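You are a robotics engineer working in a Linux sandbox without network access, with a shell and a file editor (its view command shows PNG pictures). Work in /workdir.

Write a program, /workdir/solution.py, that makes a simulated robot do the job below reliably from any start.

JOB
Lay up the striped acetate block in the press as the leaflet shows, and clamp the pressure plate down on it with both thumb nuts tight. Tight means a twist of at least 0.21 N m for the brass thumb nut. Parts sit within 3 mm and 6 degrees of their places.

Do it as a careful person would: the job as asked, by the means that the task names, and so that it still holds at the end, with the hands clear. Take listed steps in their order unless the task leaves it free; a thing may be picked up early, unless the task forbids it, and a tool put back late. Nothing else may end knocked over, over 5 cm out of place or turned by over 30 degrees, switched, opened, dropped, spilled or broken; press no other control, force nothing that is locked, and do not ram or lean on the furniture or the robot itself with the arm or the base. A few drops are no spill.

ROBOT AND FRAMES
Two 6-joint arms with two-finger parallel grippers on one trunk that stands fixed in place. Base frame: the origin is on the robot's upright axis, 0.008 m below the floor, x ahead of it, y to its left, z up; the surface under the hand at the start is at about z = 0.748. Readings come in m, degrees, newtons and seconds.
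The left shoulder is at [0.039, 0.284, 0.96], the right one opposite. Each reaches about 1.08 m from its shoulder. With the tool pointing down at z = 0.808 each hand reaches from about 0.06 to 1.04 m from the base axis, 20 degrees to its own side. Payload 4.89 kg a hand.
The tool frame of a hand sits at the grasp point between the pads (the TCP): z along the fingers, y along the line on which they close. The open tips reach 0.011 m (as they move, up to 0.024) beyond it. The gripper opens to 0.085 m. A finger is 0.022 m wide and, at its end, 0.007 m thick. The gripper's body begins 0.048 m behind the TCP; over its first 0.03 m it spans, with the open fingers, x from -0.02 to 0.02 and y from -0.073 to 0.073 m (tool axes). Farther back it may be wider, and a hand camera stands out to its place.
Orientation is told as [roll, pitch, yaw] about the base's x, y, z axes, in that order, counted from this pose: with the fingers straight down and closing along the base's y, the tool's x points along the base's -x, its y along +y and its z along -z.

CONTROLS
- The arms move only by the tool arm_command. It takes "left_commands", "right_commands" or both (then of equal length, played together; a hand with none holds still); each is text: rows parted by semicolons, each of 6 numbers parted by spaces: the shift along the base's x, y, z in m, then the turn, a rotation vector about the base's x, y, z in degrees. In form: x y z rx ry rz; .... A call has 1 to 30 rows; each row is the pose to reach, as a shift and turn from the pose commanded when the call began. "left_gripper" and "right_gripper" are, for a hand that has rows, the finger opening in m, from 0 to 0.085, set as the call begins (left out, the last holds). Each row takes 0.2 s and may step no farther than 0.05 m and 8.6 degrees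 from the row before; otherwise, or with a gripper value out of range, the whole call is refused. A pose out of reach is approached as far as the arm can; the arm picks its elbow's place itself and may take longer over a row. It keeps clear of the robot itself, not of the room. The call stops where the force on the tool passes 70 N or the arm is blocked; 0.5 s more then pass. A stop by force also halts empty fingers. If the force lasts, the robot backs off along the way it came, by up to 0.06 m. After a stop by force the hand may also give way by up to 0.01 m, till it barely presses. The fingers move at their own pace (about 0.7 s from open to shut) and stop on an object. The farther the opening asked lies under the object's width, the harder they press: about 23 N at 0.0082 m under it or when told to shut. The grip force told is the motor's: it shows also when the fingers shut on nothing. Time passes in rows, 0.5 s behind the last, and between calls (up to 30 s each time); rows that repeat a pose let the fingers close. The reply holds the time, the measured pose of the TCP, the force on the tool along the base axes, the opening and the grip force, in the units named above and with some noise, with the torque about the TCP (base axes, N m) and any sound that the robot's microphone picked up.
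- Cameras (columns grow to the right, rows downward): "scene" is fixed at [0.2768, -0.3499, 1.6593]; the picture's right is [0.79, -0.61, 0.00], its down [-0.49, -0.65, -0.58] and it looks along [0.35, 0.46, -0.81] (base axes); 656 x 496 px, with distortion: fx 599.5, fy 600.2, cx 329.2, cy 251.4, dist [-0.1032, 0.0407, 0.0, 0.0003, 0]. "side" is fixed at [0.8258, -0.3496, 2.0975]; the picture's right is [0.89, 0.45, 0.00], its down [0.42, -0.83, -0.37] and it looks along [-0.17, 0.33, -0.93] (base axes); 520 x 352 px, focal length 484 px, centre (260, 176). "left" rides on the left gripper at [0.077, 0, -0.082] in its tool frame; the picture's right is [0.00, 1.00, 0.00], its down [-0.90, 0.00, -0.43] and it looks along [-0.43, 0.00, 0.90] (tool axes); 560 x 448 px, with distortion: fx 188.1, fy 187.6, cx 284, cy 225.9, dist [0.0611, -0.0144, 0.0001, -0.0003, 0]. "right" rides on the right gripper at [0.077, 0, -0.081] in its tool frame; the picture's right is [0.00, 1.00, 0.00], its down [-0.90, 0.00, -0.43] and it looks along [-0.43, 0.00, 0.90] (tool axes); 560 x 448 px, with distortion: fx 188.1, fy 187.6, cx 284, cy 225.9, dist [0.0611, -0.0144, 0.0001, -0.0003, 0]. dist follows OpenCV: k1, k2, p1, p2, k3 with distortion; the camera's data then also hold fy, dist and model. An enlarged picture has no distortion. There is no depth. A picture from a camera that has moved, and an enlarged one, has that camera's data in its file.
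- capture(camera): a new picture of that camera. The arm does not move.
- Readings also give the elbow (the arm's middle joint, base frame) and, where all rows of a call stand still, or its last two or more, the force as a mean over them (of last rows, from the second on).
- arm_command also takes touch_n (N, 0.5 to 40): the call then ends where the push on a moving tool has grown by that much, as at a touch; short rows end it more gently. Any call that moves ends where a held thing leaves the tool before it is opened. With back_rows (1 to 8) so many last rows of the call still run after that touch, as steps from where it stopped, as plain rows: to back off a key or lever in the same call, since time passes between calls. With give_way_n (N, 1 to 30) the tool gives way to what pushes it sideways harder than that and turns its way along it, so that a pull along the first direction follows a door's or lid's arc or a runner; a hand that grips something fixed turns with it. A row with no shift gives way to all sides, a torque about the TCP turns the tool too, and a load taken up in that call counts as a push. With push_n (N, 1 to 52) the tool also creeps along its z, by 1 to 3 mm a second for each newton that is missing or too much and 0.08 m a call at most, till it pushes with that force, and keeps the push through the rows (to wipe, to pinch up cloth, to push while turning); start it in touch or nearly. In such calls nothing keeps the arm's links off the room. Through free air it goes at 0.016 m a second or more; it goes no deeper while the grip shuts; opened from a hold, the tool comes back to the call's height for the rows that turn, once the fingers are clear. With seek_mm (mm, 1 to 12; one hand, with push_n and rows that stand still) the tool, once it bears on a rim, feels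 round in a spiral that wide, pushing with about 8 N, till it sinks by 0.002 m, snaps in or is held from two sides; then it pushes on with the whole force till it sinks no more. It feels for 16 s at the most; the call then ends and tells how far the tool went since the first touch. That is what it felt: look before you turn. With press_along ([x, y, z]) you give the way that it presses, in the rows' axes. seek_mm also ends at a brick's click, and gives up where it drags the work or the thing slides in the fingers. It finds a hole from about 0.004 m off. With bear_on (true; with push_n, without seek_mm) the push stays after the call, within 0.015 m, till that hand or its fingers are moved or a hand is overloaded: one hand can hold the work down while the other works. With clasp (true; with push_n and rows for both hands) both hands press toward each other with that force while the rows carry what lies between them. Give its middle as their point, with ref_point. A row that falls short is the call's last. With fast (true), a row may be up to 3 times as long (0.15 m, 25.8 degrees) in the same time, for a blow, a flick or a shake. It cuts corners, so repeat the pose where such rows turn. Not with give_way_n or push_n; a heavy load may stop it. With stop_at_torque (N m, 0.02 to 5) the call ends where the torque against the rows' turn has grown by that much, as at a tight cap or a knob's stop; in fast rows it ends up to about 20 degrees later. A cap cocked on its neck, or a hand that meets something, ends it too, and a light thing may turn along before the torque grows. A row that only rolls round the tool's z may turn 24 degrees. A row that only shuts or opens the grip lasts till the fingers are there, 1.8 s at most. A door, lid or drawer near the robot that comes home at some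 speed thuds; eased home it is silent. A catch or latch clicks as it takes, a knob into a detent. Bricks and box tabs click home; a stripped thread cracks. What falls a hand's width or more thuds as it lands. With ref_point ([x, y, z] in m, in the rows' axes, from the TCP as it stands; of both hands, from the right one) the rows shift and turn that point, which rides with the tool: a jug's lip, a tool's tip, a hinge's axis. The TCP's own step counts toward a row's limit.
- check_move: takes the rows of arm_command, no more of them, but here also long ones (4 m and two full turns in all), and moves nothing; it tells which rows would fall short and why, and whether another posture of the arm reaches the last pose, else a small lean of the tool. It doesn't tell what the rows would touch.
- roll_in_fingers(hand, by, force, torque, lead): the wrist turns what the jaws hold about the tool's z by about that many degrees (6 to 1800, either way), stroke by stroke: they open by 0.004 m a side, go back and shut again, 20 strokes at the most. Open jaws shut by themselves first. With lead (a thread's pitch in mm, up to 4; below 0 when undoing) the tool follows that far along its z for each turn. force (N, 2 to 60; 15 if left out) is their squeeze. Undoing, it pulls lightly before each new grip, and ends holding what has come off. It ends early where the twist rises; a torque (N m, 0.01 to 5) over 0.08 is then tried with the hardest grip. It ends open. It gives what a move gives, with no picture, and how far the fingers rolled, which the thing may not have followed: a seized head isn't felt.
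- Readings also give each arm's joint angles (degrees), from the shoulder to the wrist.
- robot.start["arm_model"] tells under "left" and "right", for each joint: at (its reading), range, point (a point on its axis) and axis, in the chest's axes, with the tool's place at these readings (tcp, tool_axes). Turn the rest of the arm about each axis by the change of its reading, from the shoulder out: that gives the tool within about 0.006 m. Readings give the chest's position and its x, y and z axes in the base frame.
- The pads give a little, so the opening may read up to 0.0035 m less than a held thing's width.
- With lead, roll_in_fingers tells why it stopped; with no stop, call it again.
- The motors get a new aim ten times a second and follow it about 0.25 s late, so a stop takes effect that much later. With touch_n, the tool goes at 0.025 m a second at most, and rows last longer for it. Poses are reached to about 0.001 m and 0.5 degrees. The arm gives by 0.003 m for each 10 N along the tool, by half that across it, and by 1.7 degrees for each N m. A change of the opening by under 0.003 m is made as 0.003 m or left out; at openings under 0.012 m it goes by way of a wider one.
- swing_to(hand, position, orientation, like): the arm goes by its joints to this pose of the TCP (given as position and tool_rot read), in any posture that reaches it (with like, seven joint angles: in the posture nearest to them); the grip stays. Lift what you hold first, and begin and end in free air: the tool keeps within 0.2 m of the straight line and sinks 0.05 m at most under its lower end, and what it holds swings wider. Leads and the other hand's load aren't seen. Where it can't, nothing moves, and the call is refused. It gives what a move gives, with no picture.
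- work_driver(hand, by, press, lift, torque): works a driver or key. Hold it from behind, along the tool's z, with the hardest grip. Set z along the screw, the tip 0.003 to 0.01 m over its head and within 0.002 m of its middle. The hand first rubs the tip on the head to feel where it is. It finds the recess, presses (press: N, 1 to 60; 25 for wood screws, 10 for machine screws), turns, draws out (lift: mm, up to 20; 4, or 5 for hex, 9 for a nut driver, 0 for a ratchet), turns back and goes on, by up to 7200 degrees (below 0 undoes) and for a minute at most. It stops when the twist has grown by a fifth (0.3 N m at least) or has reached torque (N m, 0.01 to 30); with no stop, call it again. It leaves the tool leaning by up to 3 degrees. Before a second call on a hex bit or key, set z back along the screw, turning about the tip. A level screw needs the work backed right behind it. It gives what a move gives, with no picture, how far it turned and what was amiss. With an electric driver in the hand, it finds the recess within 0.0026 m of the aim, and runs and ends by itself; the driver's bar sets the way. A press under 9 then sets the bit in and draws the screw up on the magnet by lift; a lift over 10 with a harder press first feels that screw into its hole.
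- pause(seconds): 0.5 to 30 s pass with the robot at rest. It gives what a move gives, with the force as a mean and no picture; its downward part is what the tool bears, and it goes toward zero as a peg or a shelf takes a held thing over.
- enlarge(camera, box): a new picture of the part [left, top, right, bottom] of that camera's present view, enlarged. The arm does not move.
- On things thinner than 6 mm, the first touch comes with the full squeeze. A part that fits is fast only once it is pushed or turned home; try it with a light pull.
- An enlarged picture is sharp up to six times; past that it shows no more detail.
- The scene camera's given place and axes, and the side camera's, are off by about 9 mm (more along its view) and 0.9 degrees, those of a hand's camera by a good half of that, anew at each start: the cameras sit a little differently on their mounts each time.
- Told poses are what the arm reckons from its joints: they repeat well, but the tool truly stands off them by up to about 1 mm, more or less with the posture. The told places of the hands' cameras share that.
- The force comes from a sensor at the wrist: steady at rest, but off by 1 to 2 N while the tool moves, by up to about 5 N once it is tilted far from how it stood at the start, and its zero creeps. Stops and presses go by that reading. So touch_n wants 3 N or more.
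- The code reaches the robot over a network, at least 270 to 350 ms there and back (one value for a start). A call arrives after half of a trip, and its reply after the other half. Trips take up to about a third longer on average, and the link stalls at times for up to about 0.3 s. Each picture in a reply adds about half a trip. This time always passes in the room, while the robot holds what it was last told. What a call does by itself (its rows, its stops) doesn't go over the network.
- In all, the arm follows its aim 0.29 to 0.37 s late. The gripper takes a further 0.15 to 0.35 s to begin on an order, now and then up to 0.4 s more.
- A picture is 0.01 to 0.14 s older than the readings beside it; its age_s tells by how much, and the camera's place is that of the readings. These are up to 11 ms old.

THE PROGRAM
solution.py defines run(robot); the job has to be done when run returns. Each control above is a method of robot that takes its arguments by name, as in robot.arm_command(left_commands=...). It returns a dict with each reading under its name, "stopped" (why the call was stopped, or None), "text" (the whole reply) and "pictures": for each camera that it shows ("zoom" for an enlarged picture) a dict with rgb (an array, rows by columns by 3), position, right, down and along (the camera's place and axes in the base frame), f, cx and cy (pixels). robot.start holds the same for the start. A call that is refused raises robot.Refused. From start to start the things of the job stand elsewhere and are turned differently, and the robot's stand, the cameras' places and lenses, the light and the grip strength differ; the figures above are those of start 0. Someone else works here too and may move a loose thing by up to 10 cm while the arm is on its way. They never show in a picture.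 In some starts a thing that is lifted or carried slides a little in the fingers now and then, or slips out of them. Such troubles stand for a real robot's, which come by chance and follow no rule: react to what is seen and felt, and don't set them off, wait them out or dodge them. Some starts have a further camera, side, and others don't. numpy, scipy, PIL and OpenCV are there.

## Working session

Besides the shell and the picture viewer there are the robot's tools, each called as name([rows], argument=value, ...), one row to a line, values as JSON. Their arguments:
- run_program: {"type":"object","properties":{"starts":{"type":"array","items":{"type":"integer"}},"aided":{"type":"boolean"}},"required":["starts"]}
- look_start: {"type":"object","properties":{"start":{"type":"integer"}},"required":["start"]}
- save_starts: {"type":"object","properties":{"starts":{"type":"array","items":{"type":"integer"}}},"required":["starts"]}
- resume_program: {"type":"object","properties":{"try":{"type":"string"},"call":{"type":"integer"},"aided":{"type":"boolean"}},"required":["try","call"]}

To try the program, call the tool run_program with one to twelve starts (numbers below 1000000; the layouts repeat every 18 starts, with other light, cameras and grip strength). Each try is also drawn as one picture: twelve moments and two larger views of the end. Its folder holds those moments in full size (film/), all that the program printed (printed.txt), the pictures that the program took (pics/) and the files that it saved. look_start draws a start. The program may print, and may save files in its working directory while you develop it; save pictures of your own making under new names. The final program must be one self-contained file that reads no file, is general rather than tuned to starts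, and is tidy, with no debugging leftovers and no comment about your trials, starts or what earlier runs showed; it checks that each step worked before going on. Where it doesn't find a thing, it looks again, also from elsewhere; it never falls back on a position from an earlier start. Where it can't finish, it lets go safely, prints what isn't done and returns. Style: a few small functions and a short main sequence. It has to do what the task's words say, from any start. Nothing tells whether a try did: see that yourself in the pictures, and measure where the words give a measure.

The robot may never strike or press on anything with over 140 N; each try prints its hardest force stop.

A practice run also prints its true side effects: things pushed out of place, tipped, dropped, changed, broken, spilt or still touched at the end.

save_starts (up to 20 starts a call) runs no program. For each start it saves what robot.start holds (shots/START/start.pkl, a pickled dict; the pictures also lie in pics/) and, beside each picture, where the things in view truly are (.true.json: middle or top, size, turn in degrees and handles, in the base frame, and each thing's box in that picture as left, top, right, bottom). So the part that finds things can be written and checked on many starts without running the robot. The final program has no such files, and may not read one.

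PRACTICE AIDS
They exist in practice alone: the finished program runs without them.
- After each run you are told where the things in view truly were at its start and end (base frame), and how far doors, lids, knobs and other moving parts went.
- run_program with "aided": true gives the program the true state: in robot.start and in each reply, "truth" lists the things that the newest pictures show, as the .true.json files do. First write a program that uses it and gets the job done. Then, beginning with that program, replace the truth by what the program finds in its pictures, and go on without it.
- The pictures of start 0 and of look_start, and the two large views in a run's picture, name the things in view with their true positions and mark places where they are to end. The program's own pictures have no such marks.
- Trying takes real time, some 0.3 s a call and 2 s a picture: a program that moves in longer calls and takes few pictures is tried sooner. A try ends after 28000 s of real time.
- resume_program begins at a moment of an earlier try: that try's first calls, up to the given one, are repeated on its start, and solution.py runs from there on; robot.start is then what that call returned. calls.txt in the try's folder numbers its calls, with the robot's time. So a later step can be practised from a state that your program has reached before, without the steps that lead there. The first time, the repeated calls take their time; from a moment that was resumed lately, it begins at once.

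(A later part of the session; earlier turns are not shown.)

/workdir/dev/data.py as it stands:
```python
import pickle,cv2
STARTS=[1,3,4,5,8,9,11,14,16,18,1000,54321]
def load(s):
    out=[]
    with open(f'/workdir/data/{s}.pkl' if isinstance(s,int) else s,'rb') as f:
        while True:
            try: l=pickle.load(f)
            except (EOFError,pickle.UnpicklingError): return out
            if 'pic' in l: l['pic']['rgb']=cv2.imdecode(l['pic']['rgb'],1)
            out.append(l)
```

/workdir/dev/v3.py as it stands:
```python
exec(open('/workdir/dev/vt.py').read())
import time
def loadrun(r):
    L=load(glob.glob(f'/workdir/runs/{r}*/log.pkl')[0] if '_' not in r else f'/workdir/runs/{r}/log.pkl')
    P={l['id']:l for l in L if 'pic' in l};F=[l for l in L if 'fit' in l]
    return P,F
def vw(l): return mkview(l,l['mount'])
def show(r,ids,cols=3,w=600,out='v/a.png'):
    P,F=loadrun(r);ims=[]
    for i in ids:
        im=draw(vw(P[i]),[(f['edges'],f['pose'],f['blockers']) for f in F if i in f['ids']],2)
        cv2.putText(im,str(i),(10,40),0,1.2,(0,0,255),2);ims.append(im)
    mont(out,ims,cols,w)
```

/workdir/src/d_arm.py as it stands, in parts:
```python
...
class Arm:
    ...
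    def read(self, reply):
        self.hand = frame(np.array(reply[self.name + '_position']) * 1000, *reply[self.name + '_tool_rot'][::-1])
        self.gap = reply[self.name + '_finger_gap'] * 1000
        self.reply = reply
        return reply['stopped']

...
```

```bash
cd /workdir && cat src/c_find.py src/d_arm.py
```

```text
class Scan:
    """Pictures of one patch of the table from several sides, searched for shapes."""

    def __init__(self, views, centre, half=240):
        self.views, self.centre, self.half, self.layers = views, centre, half, {}

    def grid(self, z, pixel):
        steps = np.arange(-self.half, self.half, pixel)
        return np.stack(np.meshgrid(steps + self.centre[0], steps + self.centre[1], z, indexing='ij'), -1)[:, :, 0]

    def layer(self, z, pixel):
        """The edges that would lie at height z, as one map for each of 36 directions away from the cameras."""
        if (z, pixel) not in self.layers:
            grid, total, seen = self.grid(z, pixel), 0, 0
            kernel = np.cos(np.radians(np.arange(360) - np.arange(0, 360, 10)[:, None], dtype='f')).clip(0) ** 9
            for view in self.views:
                shown = view.shows(grid[::4, ::4].reshape(-1, 3)).reshape(len(grid) // 4, -1).repeat(4, 0).repeat(4, 1)
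                gx, gy = np.gradient(cv2.GaussianBlur(view.colours(grid), (0, 0), 0.8), axis=(0, 1))
                xx, xy, yy = (gx * gx).sum(2), (gx * gy).sum(2), (gy * gy).sum(2)
                strength, sight = np.sqrt(xx + yy), grid - view.eye
                away = np.degrees(np.arctan2(sight[..., 1], sight[..., 0]))
                angle = away + wrap(np.degrees(np.arctan2(2 * xy, xx - yy)) / 2 - away)
                weight = np.sqrt((strength - 0.7).clip(0) / (maximum_filter(strength, 5) + 2))
                total, seen = total + kernel[:, angle.astype(int)] * (weight * shown), seen + shown
            self.layers[z, pixel] = np.pad((100 * total / seen.clip(2)).astype(np.uint8), ((0, 0), (64, 64), (64, 64)))
        return self.layers[z, pixel]

    def scores(self, edges, z, pixel, yaws):
        """For each place, how well the shape's level edges are seen on all four sides, and at which yaw."""
        n = int(2 * self.half / pixel)
        best, best_yaw = np.zeros((2, n, n), np.float32)
        edges = edges[abs(edges[:, 2:, 2].sum(1)) == 1]
        outward = edges[:, 2:].sum(1)
        angles = np.degrees(np.arctan2(outward[:, 1], outward[:, 0]))
        sides = np.rint(angles / 90).astype(int) % 4
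        layers = [self.layer(round(z + height), pixel) for height in edges[:, 0, 2]]
        for yaw in yaws:
            ways = np.rint((angles + yaw + 180 * (outward[:, 2] < 0)) / 10).astype(int) % 36
            shifts = np.rint(to_world(frame(yaw=yaw), edges[:, 0]) / pixel).astype(int) + 64
            sums = np.zeros((4, n, n), np.uint16)
            for layer, way, side, (i, j, _) in zip(layers, ways, sides, shifts):
                sums[side] += layer[way, i:i + n, j:j + n]
            means = sums / (50 * np.bincount(sides)[:, None, None].astype('f'))
            score = (means.mean(0) + means.min(0)) / 2
            best_yaw[score > best] = yaw
            best = np.maximum(best, score)
        return best, best_yaw

    def find(self, edges, heights, pixel, yaws, least):
        """The (score, pose) of each place where the shape may be, the best first."""
        found = []
        for z in heights:
            score, yaw = self.scores(edges, z, pixel, yaws)
            peaks = (score == maximum_filter(score, 9)) & (score > least)
            found += zip(score[peaks], map(frame, self.grid(z, pixel)[peaks], yaw[peaks]))
        return sorted(found, key=lambda item: -item[0])

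    def colour(self, pose, size):
        """Hue, saturation and value of a box's top, from the picture in which it glares least."""
        top = to_world(pose, np.array([[(x, y, 0.5) for x in (-0.2, 0, 0.2) for y in np.linspace(-0.4, 0.4, 15)]]) * size)
        rgb = min((np.median(view.colours(top)[0], axis=0) for view in self.views), key=min)
        return cv2.cvtColor(rgb[None, None] / 255, cv2.COLOR_RGB2HSV)[0, 0]

    def sightings(self, feet, fixed):
        """The parts that stand at these heights over the table, on edges that nothing else accounts for."""
        shapes = [('nut', NUT, 1, [0], 0.5), ('plate', PLATE, 2, range(-90, 90, 2), 0.5)]
        shapes += [('bar', size, 1, range(-90, 90, 5), 0.36) for w in (10, 12, 14, 16) for size in ((w, 50, 18), (18, 50, w))]
        guesses, found = [], []
        for kind, size, *search in shapes:
            heights = self.centre[2] + size[2] / 2 + np.union1d(feet, [15] * (kind == 'plate'))
            guesses += [Sighting(pose, np.array(size, float), kind, score - 0.06 * lies_flat(size), None)
                        for score, pose in self.find(part_edges(kind, size), heights, *search)]
        for guess in sorted(guesses, key=lambda guess: -guess.score):
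            if not any(overlap(guess, other) for other in fixed + found):
                taken = [(other[0], np.add(other[1], (3, 3, 0))) for other in fixed + found]
                stouter = guess.size + 2 * (guess.size == min(guess.size)) * (guess.kind == 'bar' and min(guess.size) < 16)
                pose, share, size = max(((*fit(self.views, part_edges(guess.kind, size), guess.pose, (1, 1, 2, 0, 0, 2), taken), size)
                                         for size in (guess.size, stouter)), key=lambda result: result[1])
                if share > 0.55:
                    found.append(Sighting(pose, size, guess.kind, (guess.score + share) / 2, self.colour(pose, size)))
        return found

    def free_spot(self):
        """The place near the centre with the most bare table around it, and how much that is."""
        grid, seen, busy = self.grid(self.centre[2], 4), False, False
        for view in self.views:
            shown = view.shows(grid.reshape(-1, 3)).reshape(grid.shape[:2])
            slope = np.hypot(*np.gradient(cv2.GaussianBlur(view.colours(grid), (0, 0), 0.8), axis=(0, 1)))
            seen, busy = seen | shown, busy | shown & (norm(slope) > 12)
        room = distance_transform_edt(np.pad(seen & ~busy, 1), 4)[1:-1, 1:-1]
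        best = np.argmax(room.clip(0, 140) - norm(grid - self.centre) / 4)
        return grid.reshape(-1, 3)[best], room.flat[best]


def lies_flat(size):
    return size[0] == 18


def overlap(a, b):
    """Whether two boxes (pose, size) cut well into each other."""
    return any((abs(to_local(one[0], to_world(other[0], CORE * other[1]))) < np.divide(one[1], 2)).all(1).any()
               for one, other in ((a, b), (b, a)))


CORE = np.array(list(itertools.product(np.linspace(-0.25, 0.25, 5), np.linspace(-0.42, 0.42, 9), (-0.25, 0.25))))


def identify(parts, sightings):
    """Shares the sightings out among the parts; none goes to a part if it suits another kind much better."""
    least = np.array([min(part.mismatch(sighting) for part in parts_list()) for sighting in sightings])
    costs = np.array([[part.mismatch(sighting) for sighting in sightings] for part in parts])
    costs = np.c_[np.where(costs < least + 4, costs, 1e3), np.full((len(parts), len(parts)), 25)]
    for part, column in zip(parts, linear_sum_assignment(costs)[1]):
        part.seen = sightings[column] if column < len(sightings) else None


class Trouble(Exception):
    """A step did not work out."""


def angles_of(pose):
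    return Rotation.from_matrix(pose[:3, :3]).as_euler('xyz', degrees=True)


class Arm:
    """One arm. Its hand frame has z up and y along the jaws; the camera rides on the -x side."""

    def __init__(self, robot, name):
        self.robot, self.name = robot, name
        self.side = 1 if name == 'left' else -1
        self.pivot = (np.add(robot.start['arm_model'][name]['point'][0], robot.start['chest position'])) * 1000
        self.mount, self.park = np.eye(4), frame((360, 290 * self.side, 1120))
        self.read(robot.start)
        self.lens = robot.start['pictures'][name]
        self.camera = np.linalg.inv(self.hand) @ View(self.lens, self.mount, []).camera

    def read(self, reply):
        self.hand = frame(np.array(reply[self.name + '_position']) * 1000, *reply[self.name + '_tool_rot'][::-1])
        self.gap = reply[self.name + '_finger_gap'] * 1000
        self.reply = reply
        return reply['stopped']

    def send(self, rows, **options):
        options[self.name + '_commands'] = ';'.join(' '.join(f'{value:.5f}' for value in row) for row in rows)
        return self.read(self.robot.arm_command(**options))

    def move(self, *poses, step=45, **options):
        """Goes through the poses in straight lines; returns why it was stopped, if it was."""
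        corners = [np.r_[pose[:3, 3], angles_of(pose)] for pose in (self.hand, *poses)]
        path = [nudged(np.eye(4), point) for a, b in zip(corners, corners[1:])
                for point in np.linspace(a, b, int(max(norm((b - a)[:3]) / step, norm((b - a)[3:]) / 8)) + 2)[1:]]
        for first in range(0, len(path), 30):
            stopped = self.send([np.r_[(pose - self.hand)[:3, 3] / 1000,
                                       Rotation.from_matrix(pose[:3, :3] @ self.hand[:3, :3].T).as_rotvec(degrees=True)]
                                 for pose in path[first:first + 30]], **options)
            if stopped:
                return stopped

    def go(self, *poses):
        poses = [self.within_reach(pose, 2) for pose in poses]
        stopped = self.move(*poses)
        if stopped or norm((self.hand - poses[-1])[:3, 3]) > 8:
            raise Trouble(f'the {self.name} arm did not arrive ({stopped or "out of reach"})')

    def feel(self, pose, step=2, force=5):
        """Creeps toward the pose until it touches; returns how far it stayed short."""
        self.move(pose, step=step, touch_n=force)
        return norm((self.hand - pose)[:3, 3])

    def twist(self, yaw, step=23, **options):
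        """Turns about the upright to this yaw; returns whether it was stopped."""
        by = yaw - yaw_of(self.hand)
        return bool(self.send([(0, 0, 0, 0, 0, turn) for turn in np.linspace(0, by, int(abs(by) / step) + 2)[1:]], **options))

    def grip(self, gap):
        self.send([np.zeros(6)], **{self.name + '_gripper': np.clip(gap, 0, 85) / 1000})

    def look(self, points):
        """An enlarged picture, taken at rest, that takes in the points."""
        self.read(self.robot.pause(seconds=0.5))
        local = to_local(self.hand @ self.camera @ self.mount, points)
        flat = (local[:, :2] / local[:, 2:].clip(1)).clip(-1.4, 1.4)
        square, (k1, k2) = norm(flat)[:, None] ** 2, self.lens['dist'][:2]
        pixels = flat * (1 + k1 * square + k2 * square ** 2) * self.lens['f'] + (self.lens['cx'], self.lens['cy'])
        whole = np.array(self.lens['rgb'].shape[1::-1])
        half = whole / 2 * np.clip(max(np.ptp(pixels, axis=0) / whole), 0.2, 1)
        middle = np.clip((pixels.min(0) + pixels.max(0)) / 2, half, whole - half)
        reply = self.robot.enlarge(camera=self.name, box=[int(v) for v in np.r_[middle - half, middle + half]])
        return View(reply['pictures']['zoom'], self.mount, hand_boxes(self.hand, self.gap))

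    def calibrate(self):
        """Finds how the camera sits on its mount from where it sees the finger pads."""
        self.grip(50)
        for pitch in (0, -20, -40):
            self.go(self.park @ frame(pitch=pitch))
            view = self.look(corners_of(self.hand, (36, 84, 48)))
            view.blockers = []
            to_camera = np.linalg.inv(view.camera) @ self.hand
            edges = pad_edges(self.gap) @ to_camera[:3, :3].T
            edges[:, 0] += to_camera[:3, 3]
            seen, share = best_of(fit([view], edges, view.camera @ frame(depth * Z), (5, 5, 4, 0.35, 0.35, 0.35))
                                  for depth in range(-24, 25, 8))
            if share > 0.7:
                self.mount = np.linalg.inv(seen) @ view.camera
                return
        raise Trouble(f'the {self.name} camera does not show the fingers clearly')

    def spare_reach(self, hand):
        """How much farther out the arm could stretch from this pose."""
        wrist = to_world(hand, 242 * Z) - self.pivot
        return np.sqrt(max(826 ** 2 - wrist[2] ** 2, 0)) + 100 - norm(wrist[:2])

    def within_reach(self, hand, spare):
        outward = (hand[:3, 3] - self.pivot) * (1, 1, 0)
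        return frame(outward / norm(outward) * min(self.spare_reach(hand) - spare, 0)) @ hand
```

```bash
cd /workdir && cat src/e_job.py; cat dev/log.py dev/ed.py dev/show.py dev/st.py
```

```text
Grip = namedtuple('Grip', 'turn lean hold width opening')


def grips(seen):
    """Ways to take a part: turned so that the jaws close along its y, hold is the hand's pose on it."""
    turns = range(0, 360, {'bar': 90, 'plate': 180, 'nut': 30}[seen.kind])
    for turn, lean, spare in itertools.product(turns, (0, -20, 20), (8, 5) if seen.kind == 'bar' else (12, 6)):
        crosswise = turn % 180 > 0
        if crosswise or lean < 0 or not lies_flat(seen.size):
            width = seen.size[1 - crosswise]
            tips = -3 * Z if seen.kind != 'bar' else (not crosswise) * (seen.size[0] / 2 - 12.5) * X
            yield Grip(turn, lean, frame(tips, pitch=lean) @ frame(tip_depth(width) * Z), width, width + spare)


def clearance(hand, gap, boxes):
    """The least distance from the hand and its camera to the boxes."""
    own = [*hand_boxes(hand, gap), (hand @ frame((-77, 0, 85)), (45, 45, 45))]
    points = np.concatenate([to_world(pose, RIMS * size) for pose, size in own])
    return min((abs(to_local(box[0], points)) - np.divide(box[1], 2)).max(1).min() for box in boxes)


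RIMS = box_edges((1, 1, 1))[:, 0]
TILTS = sorted(itertools.product(range(-30, 31, 15), range(-21, 22, 7)), key=norm)
HOVER = 35


class Job:
    """What is known of the work place, and the steps done on it."""

    def __init__(self, robot):
        self.arms = [Arm(robot, 'left'), Arm(robot, 'right')]
        self.arm, self.todo, self.done = self.arms[0], parts_list(), []
        self.press = self.spot = self.held = None
        self.table, self.missed = 748, []

    def fixed(self):
        """Boxes for the press and what is in it."""
        boxes = [(frame(-7 * Z), (225, 79, 13.5)), *((frame((x, 0, 20)), (7, 7, 39)) for x in STUDS)]
        for side in (-1, 1):
            boxes += [(frame((85 * side, 0, 3)), (5, 62, 6)), (frame((0, 28.5 * side, 3)), (175, 5, 6))]
        return [(self.press @ pose, size) for pose, size in boxes + [(part.place, part.size - 1) for part in self.done]]

    def travel(self, arm, goal, back=70):
        """Parks the other arm, then goes up, across a little nearer to the robot, and down to the goal."""
        if arm is not self.arm:
            self.travel(self.arm, self.arm.park)
            self.arm = arm
        start, end = (above(pose, max(self.table + 105 - pose[2, 3], 0)) for pose in (arm.hand, goal))
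        arm.go(start, *(frame(-back * X) @ pose for pose in (start, end) if back and pose[2, 3] < self.table + 200), end, goal)

    def nearest_arm(self, pose, enough=1000):
        return max([self.arm, *self.arms], key=lambda arm: min(arm.spare_reach(pose), enough))

    def scan(self, centre, radius=210):
        """Pictures of the table around the centre from three sides."""
        centre, views = np.r_[centre[:2], self.table], []
        arm = self.nearest_arm(frame(centre))
        for ahead, inward, pitch in ((-170, 0, -18), (40, 30, 0), (-70, 210, -10)):
            self.travel(arm, arm.within_reach(frame(centre + (ahead, -inward * arm.side, 280), 0, pitch), 25))
            if arm.gap < 80:
                arm.grip(85)
            views.append(arm.look(ring_edges(radius, centre)[:, 0]))
        return Scan(views, centre)

    def find_press(self):
        for centre in ((760, 90), (600, 10), (760, -200), (760, 350)):
            scan = self.scan(centre, 240)
            for _, guess in scan.find(press_edges(), self.table + np.arange(-15, 30, 6.7), 2, range(-90, 90, 2), 0.45)[:3]:
                press, share = fit(scan.views, press_edges(), guess, (3, 3, 4, 0, 0, 1.5))
                if share > 0.6:
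                    self.press, self.table = press, press[2, 3] - 14
                    return
        raise Trouble('the press is not to be seen')

    def find_spot(self):
        self.spot, room = self.scan((max(self.press[0, 3] - 240, 440), self.press[1, 3] / 2)).free_spot()
        if room < 50:
            raise Trouble('there is no bare table to set parts down on')

    def survey(self, centres, feet):
        """Looks around the centres for the parts whose place is not known."""
        found = []
        for centre in centres:
            found += self.scan(centre).sightings(feet, self.fixed() + self.loose() + found)
        found = [seen for seen in found if sum(overlap(seen, miss) for miss in self.missed) < 3]
        identify([part for part in self.todo if not part.seen], found)

    def loose(self):
        return [part.seen[:2] for part in self.todo if part.seen]

    def beside_press(self):
        return [self.press[:3, 3] + (15, 260 * arm.side, 0) for arm in self.arms]

    def search(self, part, clue):
        """Looks for a missing part, first where it was lost, also on top of other things."""
        around = [self.press[:3, 3], *self.beside_press()]
        for centre in (clue, *around, *(centre - 220 * X for centre in around)):
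            self.survey([centre], range(0, 40, 5))
            if part.seen:
                return
        raise Trouble(f'the {part.name} is not to be seen')

    def inspect(self, seen, spread, tilts=((0, 0),)):
        """The exact pose of a part under the hand, levelled."""
        view = self.arm.look(corners_of(seen.pose, seen.size + (24, 24, 6)))
        others = [box for box in self.fixed() + self.loose() if not overlap(box, seen)]
        for tilt in tilts:
            pose, share = fit([view], part_edges(seen.kind, seen.size), seen.pose @ frame(0, 0, *tilt),
                              np.array([1, 1, 1, 2 * any(tilt), 3 * any(tilt), 1]) * spread, others)
            if share > (0.7 if any(tilt) else 0.45):
                return frame(pose[:3, 3], yaw_of(pose))
        raise Trouble(f'the {seen.kind} is not where it should be')

    def choose(self, part):
        """The best arm and grip for a part, and whether that takes it straight to its place."""
        seen, options = part.seen, []
        others = self.fixed() + [other.seen for other in self.todo[1:] if other.seen]
        for grip in grips(seen):
            hand = seen.pose @ frame(yaw=grip.turn) @ grip.hold
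            goal = above(self.press @ part.place @ grip.hold, HOVER)
            suits = grip.lean == 0 and (part.kind != 'bar' or grip.turn % 180 == 0)
            cost = (10 * max(1.5 - clearance(hand, grip.opening, others), 0) + abs(grip.lean) / 5 + grip.width - grip.opening
                    + abs(yaw_of(hand)) / 30 + 5 * max(abs(yaw_of(hand)) - 120, 0))
            for arm in self.arms:
                direct = suits and (arm.spare_reach(goal) > 10 or arm is self.nearest_arm(goal))
                spare = arm.spare_reach(above(hand, 50))
                options.append((cost + 12 * (not direct) + 5 * max(10 - spare, 0) - spare / 200, arm, grip, direct))
        return min(options, key=lambda option: option[0])[1:]

    def pick(self, part, arm, grip):
        hold = frame(yaw=grip.turn) @ grip.hold
        self.travel(arm, above(part.seen.pose @ hold, 50))
        arm.grip(grip.opening)
        hand = self.inspect(part.seen, 1.6, TILTS) @ hold
        arm.go(above(hand, 16))
        if arm.feel(hand, step=3) > 3.5:
            raise Trouble(f'something is in the way at the {part.name}')
        arm.grip(grip.width - 12)
        if abs(arm.gap - grip.width) > 4:
            raise Trouble(f'the fingers missed the {part.name}')

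    def release(self):
        arm = self.arm
        arm.grip(arm.gap + 7)
        arm.go(above(arm.hand, 12), above(arm.hand, 50))

    def set_aside(self, part, arm, grip):
        """Sets the part on bare table, a flat bar on its edge, for a better grip or the other arm."""
        roll = lies_flat(part.seen.size) and grip.turn % 180 == 0
        size = part.size if roll else part.seen.size
        rest = frame(self.spot + size[2] / 2 * Z, 90 * arm.side)
        hand = rest @ frame(pitch=75 * roll) @ grip.hold
        self.travel(arm, above(hand, 16))
        arm.feel(above(hand, -2))
        self.release()
        part.seen = part.seen._replace(pose=rest @ frame(yaw=-grip.turn), size=size)

    def aim(self, part, arm, grip):
        """The press's pose, and the hand's pose on the part as it sits in the fingers now."""
        held = arm.hand @ np.linalg.inv(grip.hold)
        press, press_share = fit([arm.look(corners_of(self.press, (240, 90, 10)))], press_edges(), self.press,
                                 (1.2, 1.2, 1.2, 0, 0, 0.3), [*self.fixed(), (held, part.size + 4)])
        view = arm.look(corners_of(held, part.size + 12))
        view.blockers = view.blockers * (part.kind != 'bar')
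        # Between the pads a bar's end bevels look as dark as the pads.
        edges = part_edges(part.kind, part.size - CHAMFER * Y)
        held, share = fit([view], edges, held, (1.5, 0.3, 2, 0, 1.5 if part.kind == 'plate' else 0.5, 0.3))
        if min(share, press_share) < 0.4:
            raise Trouble(f'the {part.name} cannot be lined up with the press')
        return press, np.linalg.inv(held) @ arm.hand

    def insert(self, part, arm, grip):
        """Lowers the part into its place, feeling for it; a bar is then slid up to the one before."""
        slides = len(self.done) < len(STRIPES) - 1
        self.travel(arm, above(self.press @ part.place @ grip.hold, HOVER))
        for x, y in ((0, 0), (0, 0), (0, 1), (0, -1), (-1.5, 0), (1.5, 0)):
            press, hold = self.aim(part, arm, grip)
            hand = press @ part.place @ frame((x - 3 * slides, y, 0)) @ hold
            arm.go(above(hand, HOVER - 10))
            if arm.feel(hand) < 3:
                break
            arm.go(above(arm.hand, 8), above(hand, HOVER))
        else:
            raise Trouble(f'the {part.name} does not go into its place')
        if slides:
            arm.feel(frame(5 * press[:3, 0]) @ arm.hand, step=1, force=4)
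        self.release()
        part.seen = part.seen._replace(pose=press @ part.place, size=part.size)
        self.inspect(part.seen, 0.6)

    def bring(self, part):
        """Takes one part to its place; after a mishap it is set aside if still held, or else looked for."""
        clue = self.press[:3, 3]
        for _ in range(10):
            if not part.seen:
                self.search(part, clue)
            arm, grip, direct = self.choose(part)
            if attempt(self.pick, part, arm, grip):
                if direct and attempt(self.insert, part, arm, grip):
                    return self.done.append(self.todo.pop(0))
                if abs(arm.gap - grip.width) < 4 and attempt(self.set_aside, part, arm, grip):
                    continue
            self.missed.append(part.seen)
            clue, part.seen = arm.hand[:3, 3], None
            attempt(self.release)
        raise Trouble(f'the {part.name} could not be put in its place')

    def take_nut(self, nut, yaw, squeeze):
        hand = frame(nut.seen.pose[:3, 3] + (tip_depth(30) - 4) * Z, yaw)
        arm = self.nearest_arm(above(hand, HOVER), 10)
        self.travel(arm, above(frame(hand[:3, 3], yaw_of(arm.hand)), 30), back=70 * (arm is not self.arm))
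        if abs(arm.gap - 40) > 4:
            arm.grip(40)
        arm.twist(yaw)
        arm.go(above(hand, 14))
        if arm.feel(hand, step=4) > 4:
            raise Trouble('something is in the way at a thumb nut')
        arm.grip(30 - squeeze)
        return arm

    def run_nuts_down(self):
        """Turns the nuts by turns, so that the plate stays level, until both bear on it."""
        loose = self.done[-2:]
        for _ in range(14):
            for nut in list(loose):
                arm = self.take_nut(nut, 115, 4)
                if arm.twist(-115, stop_at_torque=0.1):
                    loose.remove(nut)
                turned = 115 - yaw_of(arm.hand)
                nut.seen = nut.seen._replace(pose=above(nut.seen.pose, -1.25 * turned / 360))
                arm.grip(40)
        if loose:
            raise Trouble('a thumb nut turns without going down')

    def tighten(self):
        for _ in range(2):
            for nut in self.done[-2:]:
                arm = self.take_nut(nut, 30, 30)
                arm.twist(-28, step=2, stop_at_torque=0.26)
                self.release()
                self.inspect(nut.seen)


def attempt(step, *arguments):
    try:
        step(*arguments)
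    except Trouble as trouble:
        print(f'Mishap: {trouble}.')
        return False
    return True


def run(robot):
    job = Job(robot)
    for arm in job.arms[::-1]:
        arm.calibrate()
    job.find_press()
    job.find_spot()
    job.survey(job.beside_press(), (0, 5))
    while job.todo:
        job.bring(job.todo[0])
    job.run_nuts_down()
    job.tighten()
    job.travel(job.arm, job.arm.park)


import sys,pickle,time,traceback,functools
_run=run
def _six(T): return np.r_[T[:3,3],angles_of(T)]
def instrument(robot):
    global fit
    sys.stdout=open('out.txt','w',buffering=1);np.set_printoptions(precision=1,suppress=True,linewidth=250)
    S=dict(n=0,pic=0,t=0,truth=robot.start.get('truth'),depth=0)
    class R:
        start=robot.start;Refused=robot.Refused
        def __getattr__(s,k):
            def f(**kw):
                r=getattr(robot,k)(**kw);S['n']+=1;S['t']=r.get('t',S['t'])
                if k=='enlarge': S['zoom']=r['pictures']['zoom']
                if r.get('truth'): S['truth']=r['truth']
                if k=='arm_command':
                    h='left' if 'left_commands' in kw else 'right';o={a:b for a,b in kw.items() if 'commands' not in a}
                    snd=[l for l in r['text'].split('\n') if 'sound' in l.lower() or 'heard' in l.lower()]
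                    if r['stopped'] or snd or 'stop_at_torque' in o or 'push_n' in o or o.get('touch_n')==4 or o and r[h+'_gripper_force']>5 and 'touch_n' not in o: print(f"   #{S['n']} {h[0]}",{a[-7:]:np.round(b,3).tolist() for a,b in o.items()},np.r_[np.array(r[h+'_position'])*1000,r[h+'_tool_rot']],'F',r[h+'_wrist_force'],'T',r[h+'_ft_torque'][2],'gap',round(r[h+'_finger_gap']*1000,1),r[h+'_gripper_force'],(r['stopped'] or '')[:70],*snd)
                return r
            return f
    def wrapm(C,name,after=None):
        g=getattr(C,name,None)
        if g is None: return
        def f(self,*a,**k):
            if not after:
                d=[getattr(x,'name',None) or (f'turn{x.turn} lean{x.lean} open{x.opening}' if isinstance(x,Grip) else x) for x in a]
                print(f"{name} #{S['n']} t={S['t']:.0f}",*d)
            if name in('bring','run_nuts_down','tighten'):
                st={k:v for k,v in vars(self).items() if k not in('arms','arm','todo','done')}
                pickle.dump(dict(st=st,n=len(self.done),seen=[p.seen and tuple(p.seen) for p in self.done+self.todo],arm=self.arm.name,mounts=[x.mount for x in self.arms]),open(f"state{S['n']}.pkl",'wb'))
            r=g(self,*a,**k)
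            if after: after(self,a,r)
            return r
        setattr(C,name,f)
    for n in 'find_press survey search bring pick set_aside insert let_go run_nuts_down tighten find_spot'.split(): wrapm(Job,n)
    def look(A,a,v):
        p=S['zoom'];v.id=S['pic'];S['pic']+=1
        with open('log.pkl','ab') as f: pickle.dump(dict(id=v.id,n=S['n'],hand=A.name,pose=np.r_[A.hand[:3,3]/1000,angles_of(A.hand)],gap=A.gap/1000,mount=A.mount,pic={**p,'rgb':cv2.imencode('.jpg',p['rgb'],[1,97,cv2.IMWRITE_JPEG_SAMPLING_FACTOR,cv2.IMWRITE_JPEG_SAMPLING_FACTOR_444])[1]},truth=S['truth']),f)
    wrapm(Arm,'look',look)
    wrapm(Arm,'feel',lambda A,a,r: r>1.5 and print(f'   short {r:.1f}'))
    wrapm(Job,'survey',lambda J,a,r: print('  ',*[f"{p.name[:3]}"+(f"{p.seen.pose[:3,3].round()}{p.mismatch(p.seen):.0f}"+'L'*int(lies_flat(p.seen.size)) if p.seen else '-') for p in J.todo]))
    f0=fit
    def fit(views,edges,start,spread,blockers=()):
        p,q=f0(views,edges,start,spread,blockers);who=sys._getframe(1).f_code.co_name
        if who in('inspect','aim','find_press') and (abs(spread[3])<1e-3 or q>.7):
            e=''
            if S['truth']:
                c=p[:3,3]+13*Z*(len(edges)==len(press_edges()));t=min(S['truth'],key=lambda t:norm(np.array(t['centre'])*1000-c))
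                e=t['name'][:5],(c-np.array(t['centre'])*1000)@p[:3,:3],t['tilt']
            print(f'   fit {who} pic{views[0].id} q={q:.2f}',_six(np.linalg.inv(start)@p),*e)
            with open('log.pkl','ab') as f: pickle.dump(dict(fit=who,ids=[v.id for v in views],edges=edges.astype('f'),start=start,spread=spread,blockers=[tuple(b[:2]) for b in blockers],pose=p,q=q),f)
        return p,q
    return R()
def restore(robot,path):
    d=pickle.load(open(path,'rb')) if isinstance(path,str) else pickle.loads(path);job=Job(robot);vars(job).update(d['st'])
    for p,s in zip(job.todo,d['seen']): p.seen=s and Sighting(*s)
    job.done,job.todo=job.todo[:d['n']],job.todo[d['n']:]
    for a,m in zip(job.arms,d['mounts']):
        a.mount=m
        if a.name==d['arm']: job.arm=a
    return job
def run(robot):
    t=time.time()
    try: _run(instrument(robot))
    except Exception: traceback.print_exc(file=sys.stdout)
    print('END real',round(time.time()-t))
def sub(f,*pairs):
    s=open(f).read()
    for a,b in pairs:
        assert s.count(a)==1,(a,s.count(a));s=s.replace(a,b)
    open(f,'w').write(s)
def cut(f,a,b,new):
    s=open(f).read();i=s.index(a);j=s.index(b,i+1) if b else len(s);open(f,'w').write(s[:i]+new+s[j:])
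A,B,C,D,E=['/workdir/src/'+n+'.py' for n in 'a_geo b_shapes c_find d_arm e_job'.split()]
exec(open('/workdir/dev/v3.py').read())
ids=[int(a) for a in sys.argv[2:]];show(sys.argv[1],ids,*((3,600) if len(ids)<=6 else (4,450)))
import sys,re,glob,numpy as np
np.set_printoptions(precision=2,suppress=True,linewidth=200)
from collections import defaultdict
R=defaultdict(list)
for r in sys.argv[1:]:
  for f in glob.glob(f'runs/{r}*/out.txt'):
    ph=''
    for l in open(f):
        if l[0]!=' ': w=l.split();ph=w[0]+' '+('bar' if ' bar' in l else 'nut' if 'nut' in l else 'plate') if w else ph
        m=re.match(r'\s+fit (\w+) pic(\d+) q=(\S+) \[(.*?)\](?: (.....) \[(.*?)\])?',l)
        if m:
            k=(ph,m[1],'press' if m[5]=='aceta' else '')
            R[k].append((f.split('/')[1][2:].replace('start','')+':'+m[2],np.r_[float(m[3]),np.array((m[6] or m[4]).split()[:3],float)]))
for k,v in sorted(R.items()):
    a=np.array([x[1] for x in v]);print(*k,len(a),'med',np.median(a,0),'sd',a.std(0)[1:],'lowq',*[f'{v[i][0]}={a[i,0]}' for i in np.argsort(a[:,0])[:4]],'worst',*[f'{v[i][0]}{a[i,1:]}' for i in np.argsort(-np.linalg.norm(a[:,1:],axis=1))[:2]])
```

```bash
cd /workdir && cat dev/v3.py && python dev/st.py 017 && tail -75 runs/017_start40/out.txt | cut -c1-200 | head -50; python dev/show.py 017_start40 62 34
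```

```text
exec(open('/workdir/dev/vt.py').read())
import time
def loadrun(r):
    L=load(glob.glob(f'/workdir/runs/{r}*/log.pkl')[0] if '_' not in r else f'/workdir/runs/{r}/log.pkl')
    P={l['id']:l for l in L if 'pic' in l};F=[l for l in L if 'fit' in l]
    return P,F
def vw(l): return mkview(l,l['mount'])
def show(r,ids,cols=3,w=600,out='v/a.png'):
    P,F=loadrun(r);ims=[]
    for i in ids:
        im=draw(vw(P[i]),[(f['edges'],f['pose'],f['blockers']) for f in F if i in f['ids']],2)
        cv2.putText(im,str(i),(10,40),0,1.2,(0,0,255),2);ims.append(im)
    mont(out,ims,cols,w)
find_press plate find_press press 4 med [ 0.91 -0.4   0.15 -0.75] sd [0.36 0.48 1.03] lowq 7_45:2=0.9 7_37:2=0.9 7_40:2=0.92 7_0:2=0.93 worst 7_40:2[-0.2 -0.3 -1.9] 7_45:2[-0.7  0.6 -1.1]
insert bar aim  32 med [ 0.74 -0.1  -0.2   0.2 ] sd [0.56 0.46 1.02] lowq 7_37:41=0.62 7_40:48=0.63 7_40:56=0.64 7_37:63=0.65 worst 7_0:40[-0.6  0.1 -2. ] 7_40:60[1.2 0.8 1. ]
insert bar aim press 32 med [ 0.86 -0.4  -0.4   0.15] sd [0.71 0.37 1.  ] lowq 7_37:46=0.63 7_40:51=0.7 7_37:36=0.7 7_37:50=0.71 worst 7_40:51[ 0.4 -0.2 -2.1] 7_0:39[-0.6 -0.4 -1.7]
insert bar inspect  31 med [ 0.73 -0.1  -0.2   0.2 ] sd [0.6  0.46 1.01] lowq 7_0:25=0.55 7_37:44=0.56 7_40:45=0.59 7_0:41=0.59 worst 7_40:17[0.9 0.2 1.9] 7_0:41[ 0.4 -0.5 -2. ]
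insert nut aim  2 med [ 0.71 12.8  -0.2  34.35] sd [11.8   0.5  33.35] lowq 7_40:92=0.66 7_40:88=0.76 worst 7_40:88[24.6 -0.7 67.7] 7_40:92[1.  0.3 1. ]
insert nut aim press 2 med [ 0.9   0.9   0.4  -0.55] sd [0.1  0.4  0.45] lowq 7_40:91=0.85 7_40:87=0.94 worst 7_40:91[ 0.8  0.8 -1. ] 7_40:87[ 1.  -0.  -0.1]
insert nut inspect  2 med [ 0.65 14.   -0.35 16.1 ] sd [12.5   0.25 16.3 ] lowq 7_40:93=0.54 7_40:89=0.76 worst 7_40:89[26.5 -0.6 32.4] 7_40:93[ 1.5 -0.1 -0.2]
insert plate aim  13 med [0.82 0.7  0.2  1.9 ] sd [0.81 0.29 0.29] lowq 7_40:73=0.65 7_40:79=0.7 7_40:71=0.73 7_40:77=0.76 worst 7_40:82[0.6 0.4 2.4] 7_40:84[ 0.9 -0.6  2. ]
insert plate aim press 3 med [ 0.94  0.7  -0.3  -0.5 ] sd [0.14 0.24 0.76] lowq 7_40:76=0.94 7_40:78=0.94 7_40:83=0.94 worst 7_40:78[ 0.4 -0.6 -2. ] 7_40:83[ 0.7 -0.3 -0.5]
insert plate inspect  1 med [0.76 0.6  0.3  1.  ] sd [0. 0. 0.] lowq 7_40:85=0.76 worst 7_40:85[0.6 0.3 1. ]
pick bar inspect  36 med [ 0.7  -0.05  0.2   0.1 ] sd [6.83 3.92 1.06] lowq 7_45:14=0.0 7_40:62=0.48 7_37:31=0.48 7_40:34=0.5 worst 7_45:14[-41.4 -23.5  -1.3] 7_37:49[1.6 0.9 2.8]
pick nut inspect  2 med [  0.83  -2.8  -40.5    0.85] sd [ 3.7  39.8   0.05] lowq 7_40:86=0.83 7_40:90=0.83 worst 7_40:86[ -6.5 -80.3   0.9] 7_40:90[ 0.9 -0.7  0.8]
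pick plate inspect  3 med [ 0.91 -1.    0.3   0.9 ] sd [0.21 0.57 1.3 ] lowq 7_40:80=0.87 7_40:67=0.91 7_40:66=0.97 worst 7_40:80[-1.3  1.   1.2] 7_40:66[-0.8  0.3 -1.7]
   fit inspect pic86 q=0.83 [ 0.5  0.9  0.9  0.  -0.  -0. ] brass [ -6.5 -80.3   0.9] 0
   #402 r {'gripper': 0.018} [ 895.3 -373.1  781.6    0.2   -0.2    0. ] F [-0.3, 0.4, 1.1] T 0.02 gap 29.7 27.2 
insert #402 t=709 thumb nut right turn0 lean0 open42.0
   fit aim pic87 q=0.94 [ 1.2  0.2  1.8 -0.  -0.  -0.2] aceta [ 1.  -0.  -0.1] 0
   fit aim pic88 q=0.76 [-0.  -0.   1.8  0.  -0.1 -0. ] black [24.6 -0.7 67.7] 0
   #409 r {'touch_n': 5} [876.7 -68.7 824.3   0.    0.1 -20.6] F [0.0, 0.3, -1.6] T 0.03 gap 29.7 26.6 stopped in row 13 (right hand): the force on the tool changed by as mu
   fit inspect pic89 q=0.76 [ 0.2 -0.6  0.   0.  -0.   0. ] black [26.5 -0.6 32.4] 0
bring #413 t=726 thumb nut
pick #413 t=726 thumb nut right turn0 lean0 open42.0
   fit inspect pic90 q=0.83 [ 0.5  0.4  0.7  0.  -0.   0. ] brass [ 0.9 -0.7  0.8] 0
   #420 r {'gripper': 0.018} [ 903.  -294.3  783.4    0.     0.    -0.4] F [-0.8, 0.5, 1.5] T 0.02 gap 30.0 26.6 
insert #420 t=738 thumb nut right turn0 lean0 open42.0
   fit aim pic91 q=0.85 [ 1.3  0.1  0.8 -0.   0.  -0.1] aceta [ 0.8  0.8 -1. ] 0
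   fit aim pic92 q=0.66 [-0.4  0.1  0.6  0.  -0.2 -0. ] brass [1.  0.3 1. ] 0
   #427 r {'touch_n': 5} [689.3   0.4 825.7   0.    0.3 -20.2] F [-0.5, 0.4, 1.7] T 0.03 gap 29.7 27.1 stopped in row 13 (right hand): the force on the tool changed by as mu
   short 1.9
   fit inspect pic93 q=0.54 [ 0.4 -0.5  0.3  0.  -0.   0. ] brass [ 1.5 -0.1 -0.2] 0
run_nuts_down #431 t=755
   #436 r {'gripper': 0.026} [876.1 -68.  824.2   0.1   0.  114.6] F [-4.5, -1.0, 1.9] T -0.01 gap 30.0 17.5 
   #437 r {'_torque': 0.1} [ 876.2  -69.3  823.3    0.1   -0.3 -114.9] F [-3.6, -3.0, 1.2] T 0.05 gap 30.0 17.8 
   #443 r {'gripper': 0.026} [688.6   0.1 823.3  -0.3   0.2 114.9] F [-0.3, 0.5, 1.3] T 0.01 gap 30.0 17.7 
   #444 r {'_torque': 0.1} [ 688.9    0.7  822.3   -0.3    0.1 -114.8] F [-0.1, 1.0, -1.5] T 0.0 gap 30.0 17.0 
   #450 r {'gripper': 0.026} [876.1 -68.4 823.4  -0.1  -0.2 115.1] F [0.1, 0.5, 1.3] T 0.01 gap 29.7 18.0 
   #451 r {'_torque': 0.1} [ 876.2  -69.2  822.6   -0.1   -0.4 -115.2] F [-1.0, -2.1, 0.9] T 0.04 gap 29.7 17.6 
   #457 r {'gripper': 0.026} [688.5   0.8 822.    0.    0.  115.1] F [-3.0, -0.4, 1.3] T 0.03 gap 29.7 17.3 
   #458 r {'_torque': 0.1} [ 688.7    0.2  821.2    0.    -0.1 -115. ] F [-2.2, -2.9, 0.9] T 0.05 gap 29.7 17.5 
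   #464 r {'gripper': 0.026} [876.2 -68.4 822.6   0.    0.1 114.8] F [0.3, 0.8, 1.1] T 0.03 gap 29.7 17.5 
   #465 r {'_torque': 0.1} [ 876.3  -69.1  821.7    0.1   -0.1 -115. ] F [-3.8, -0.5, 0.8] T 0.05 gap 29.7 17.8 
   #471 r {'gripper': 0.026} [688.9   0.3 821.4   0.4   0.  114.8] F [-2.5, -2.8, 1.4] T 0.03 gap 29.7 18.1 
   #472 r {'_torque': 0.1} [ 688.9    0.5  820.5    0.1   -0.3 -114.8] F [-3.9, -0.5, 1.0] T 0.05 gap 29.7 17.1 
   #478 r {'gripper': 0.026} [876.3 -68.5 821.7   0.    0.  114.9] F [-2.8, -0.3, 1.6] T 0.02 gap 30.0 18.0 
   #479 r {'_torque': 0.1} [ 876.5  -69.1  820.7   -0.3   -0.2 -115.2] F [-4.3, -3.1, 1.0] T 0.07 gap 30.0 17.6 
   #485 r {'gripper': 0.026} [688.7   0.7 821.    0.   -0.1 114.9] F [-0.3, 0.8, 0.7] T 0.02 gap 30.0 17.6 
   #486 r {'_torque': 0.1} [ 688.7    0.2  820.2   -0.3   -0.2 -115.2] F [0.4, -1.7, 0.6] T 0.05 gap 30.0 17.1 
   #492 r {'gripper': 0.026} [876.3 -68.1 821.2   0.3  -0.2 115. ] F [-0.3, 0.5, 1.2] T 0.02 gap 30.0 16.3 
   #493 r {'_torque': 0.1} [ 876.   -69.2  820.5    0.1   -0.4 -115. ] F [-3.1, -2.3, 1.1] T 0.05 gap 30.0 15.8 
   #499 r {'gripper': 0.026} [689.1   0.2 819.4   0.2  -0.1 115. ] F [-3.4, -0.7, 1.4] T 0.01 gap 30.0 15.7 
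   #500 r {'_torque': 0.1} [ 689.     0.7  818.3   -0.2    0.  -115.5] F [-3.8, -0.5, 1.2] T 0.04 gap 30.0 17.2 
   #506 r {'gripper': 0.026} [876.5 -68.5 819.5  -0.2  -0.2 115.3] F [-3.9, -0.7, 1.4] T 0.0 gap 30.0 17.2 
   #507 r {'_torque': 0.1} [ 876.7  -68.9  818.7   -0.5   -0.4 -115. ] F [-2.9, -2.8, 1.0] T 0.04 gap 29.7 17.2 
   #513 r {'gripper': 0.026} [688.6   0.7 819.    0.   -0.1 114.8] F [-2.9, -2.4, 1.9] T 0.0 gap 29.7 17.2 
   #514 r {'_torque': 0.1} [ 688.8    0.3  818.3   -0.1   -0.2 -114.8] F [-2.4, -2.6, 1.4] T 0.05 gap 29.7 17.7 
   #520 r {'gripper': 0.026} [876.2 -68.6 819.7  -0.1   0.2 114.9] F [0.0, -1.9, 1.0] T 0.02 gap 29.7 16.0 
   #521 r {'_torque': 0.1} [ 876.5  -69.1  818.8   -0.2    0.2 -114.8] F [0.2, -2.0, 0.7] T 0.05 gap 29.7 15.7 
   #527 r {'gripper': 0.026} [688.9   0.6 818.9   0.1   0.2 115. ] F [-3.1, -2.8, 1.8] T 0.04 gap 29.7 17.6 
   #528 r {'_torque': 0.1} [ 688.9    0.3  818.    -0.3   -0.1 -114.5] F [-2.5, -2.9, 0.9] T 0.04 gap 29.7 17.8 
   #534 r {'gripper': 0.026} [876.3 -68.1 817.9   0.4   0.4 114.9] F [-4.2, -0.4, 1.7] T 0.0 gap 30.0 18.2 
   #535 r {'_torque': 0.1} [ 876.3  -69.2  817.2    0.    -0.1 -115. ] F [-3.9, -2.6, 1.1] T 0.05 gap 30.0 17.4 
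   #541 r {'gripper': 0.026} [688.7   0.7 816.8   0.1  -0.2 115.2] F [-3.6, -0.7, 1.4] T 0.01 gap 30.0 16.0 
   #542 r {'_torque': 0.1} [ 688.7    0.3  816.2   -0.2   -0.5 -115.1] F [-0.1, -1.9, 1.0] T 0.04 gap 30.0 16.2 
```

View /workdir/v/a.png

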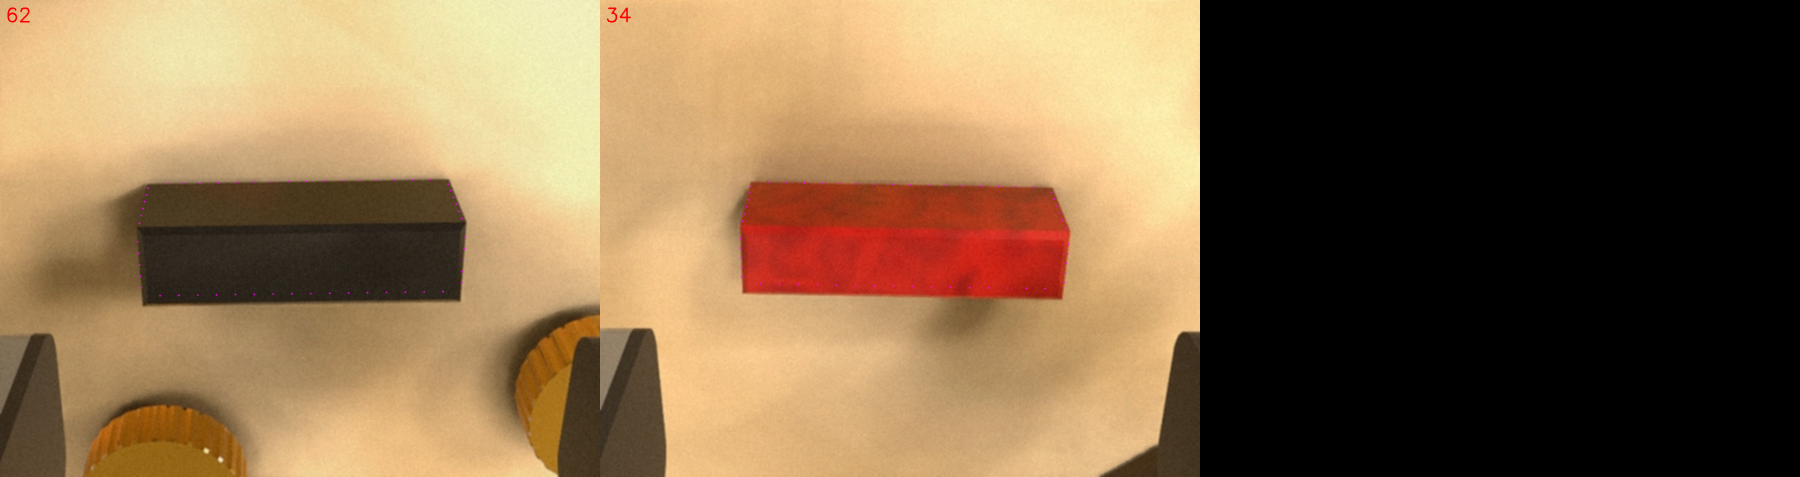

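```bash
cd /workdir && cat dev/vt.py; grep -n "pic7[0-9]\|pic8[0-5]\|short\|plate" runs/017_start40/out.txt | tail -50 | cut -c1-150; python - <<'E'
exec(open('dev/v3.py').read())
show('017_start40',[78,83],2,1000)
E
```

```text
import sys,glob
sys.path.insert(0,'/workdir/dev')
from data import *;from mont import mont
for f in sorted(glob.glob('/workdir/src/[a-z]_*.py')): exec(compile(open(f).read(),f,'exec'))
np.set_printoptions(precision=2,suppress=True,linewidth=200)
def handpose(l): p=l['pose'];return frame(p[:3]*1000,p[5],p[4],p[3])
def mkview(l,mount=np.eye(4),block=True): return View(l['pic'],mount,hand_boxes(handpose(l),l['gap']*1000) if block else [])
def draw(view,items,k=2,img=None):
    im=cv2.resize(view.rgb[...,::-1].astype(np.uint8),None,fx=k,fy=k,interpolation=cv2.INTER_CUBIC) if img is None else img
    for it in items:
        edges,pose=it[:2];bl=it[2] if len(it)>2 else ()
        p=outline(view,edges,pose,bl)[0]
        for u in (view.project(p)+.5)*k-.5: cv2.circle(im,tuple(int(round(v*16)) for v in u),16 if k>1 else 8,(255,0,255),-1,cv2.LINE_AA,4)
        if len(it)>3 and len(p): cv2.putText(im,it[3],tuple(int(v) for v in view.project(pose[:3,3])*k+[12,0]),0,.45,(255,0,0),1,cv2.LINE_AA)
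    return im
def six(T): return np.r_[T[:3,3],Rotation.from_matrix(T[:3,:3]).as_euler('xyz',degrees=True)]
def load1(s):
    D=load(s);C={D[k]['hand']:np.linalg.inv(handpose(D[k]))@mkview(D[k]).camera for k in(1,4)}
    for l in D: l['pose']=six(mkview(l).camera@np.linalg.inv(C[l['hand']]))/[1e3,1e3,1e3,1,1,1]
    return D
def calib(l):
    v=mkview(l,block=False);e=pad_edges(l['gap']*1000)
    T=np.linalg.inv(v.camera)@handpose(l);e=e@T[:3,:3].T;e[:,0]+=T[:3,3]
    pose,q=fit([v],e,v.camera,[5,5,6,.35,.35,.35]);return np.linalg.inv(pose)@v.camera,q
def tpose(t): return frame(np.array(t['centre'])*1000,t['yaw'])
def rel(a,b):
    r=six(np.linalg.inv(a)@b);r[5]=wrap(r[5]);return r
23:   short 1.7
33:   short 1.9
79:   short 1.8
89:   short 2.3
99:   short 2.9
109:   short 2.0
128:bring #303 t=543 pressure plate
129:pick #303 t=543 pressure plate left turn0 lean20 open52.0
132:set_aside #311 t=560 pressure plate left turn0 lean20 open52.0
134:   short 5.6
135:pick #315 t=571 pressure plate right turn0 lean0 open52.0
138:insert #323 t=588 pressure plate right turn0 lean0 open52.0
142:   short 3.8
143:   fit aim pic70 q=0.81 [ 0.8 -0.3 -0.1  0.  -0.  -0. ] yello [-0.7  0.   2. ] 0
144:   fit aim pic71 q=0.73 [ 0.6  0.1 -0.3 -0.  -0.8 -0.2] press [0.7 0.4 1.6] 0
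146:   short 4.0
147:   fit aim pic72 q=0.95 [ 0.8 -0.4 -0.1  0.  -0.  -0.1] yello [-0.7 -0.1  2. ] 0
148:   fit aim pic73 q=0.65 [ 0.4  0.  -0.3 -0.  -1.1 -0.2] press [ 0.9 -0.2  1.7] 1
150:   short 3.7
151:   fit aim pic74 q=0.94 [ 0.8 -0.1 -0.2  0.  -0.  -0.1] yello [-0.7  0.2  2. ] 0
152:   fit aim pic75 q=0.84 [ 0.7  0.2 -0.6 -0.  -1.2 -0.3] press [1.2 0.4 1.6] 0
154:   short 23.4
155:   fit aim pic76 q=0.94 [ 0.9  0.3  1.5  0.   0.  -0.1] aceta [ 0.7  0.  -0.3] 0
156:   fit aim pic77 q=0.76 [ 0.2 -0.  -0.5 -0.  -1.3 -0.1] press [0.9 0.2 1.3] 0
158:   short 18.3
159:   fit aim pic78 q=0.94 [ 0.6 -0.3 -0.1  0.  -0.  -0.1] aceta [ 0.4 -0.6 -2. ] 0
160:   fit aim pic79 q=0.70 [ 0.7  0.  -0.7 -0.  -1.5 -0.1] press [1.2 0.2 1.9] 0
162:   short 3.7
163:Mishap: the pressure plate does not go into its place.
164:set_aside #366 t=649 pressure plate right turn0 lean0 open52.0
166:   short 5.7
167:pick #370 t=659 pressure plate right turn0 lean0 open52.0
168:   fit inspect pic80 q=0.87 [-0.9  0.3  3.   0.   0.  -0.3] press [-1.3  1.   1.2] 0
170:insert #377 t=670 pressure plate right turn0 lean0 open52.0
171:   fit aim pic81 q=0.94 [ 0.8 -0.  -0.2  0.  -0.  -0.1] yello [-0.7  0.3  1.9] 0
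172:   fit aim pic82 q=0.84 [ 0.4  0.3  0.2 -0.  -0.5 -0.4] press [0.6 0.4 2.4] 1
174:   short 7.2
175:   fit aim pic83 q=0.94 [ 0.9  0.   1.4  0.   0.  -0.1] aceta [ 0.7 -0.3 -0.5] 0
176:   fit aim pic84 q=0.83 [ 1.   0.2  0.1 -0.  -1.2 -0.2] press [ 0.9 -0.6  2. ] 0
178:   short 2.8
179:   fit inspect pic85 q=0.76 [-0.1  0.6  1.4  0.  -0.   0.1] press [0.6 0.3 1. ] 0
197:   short 1.9
```

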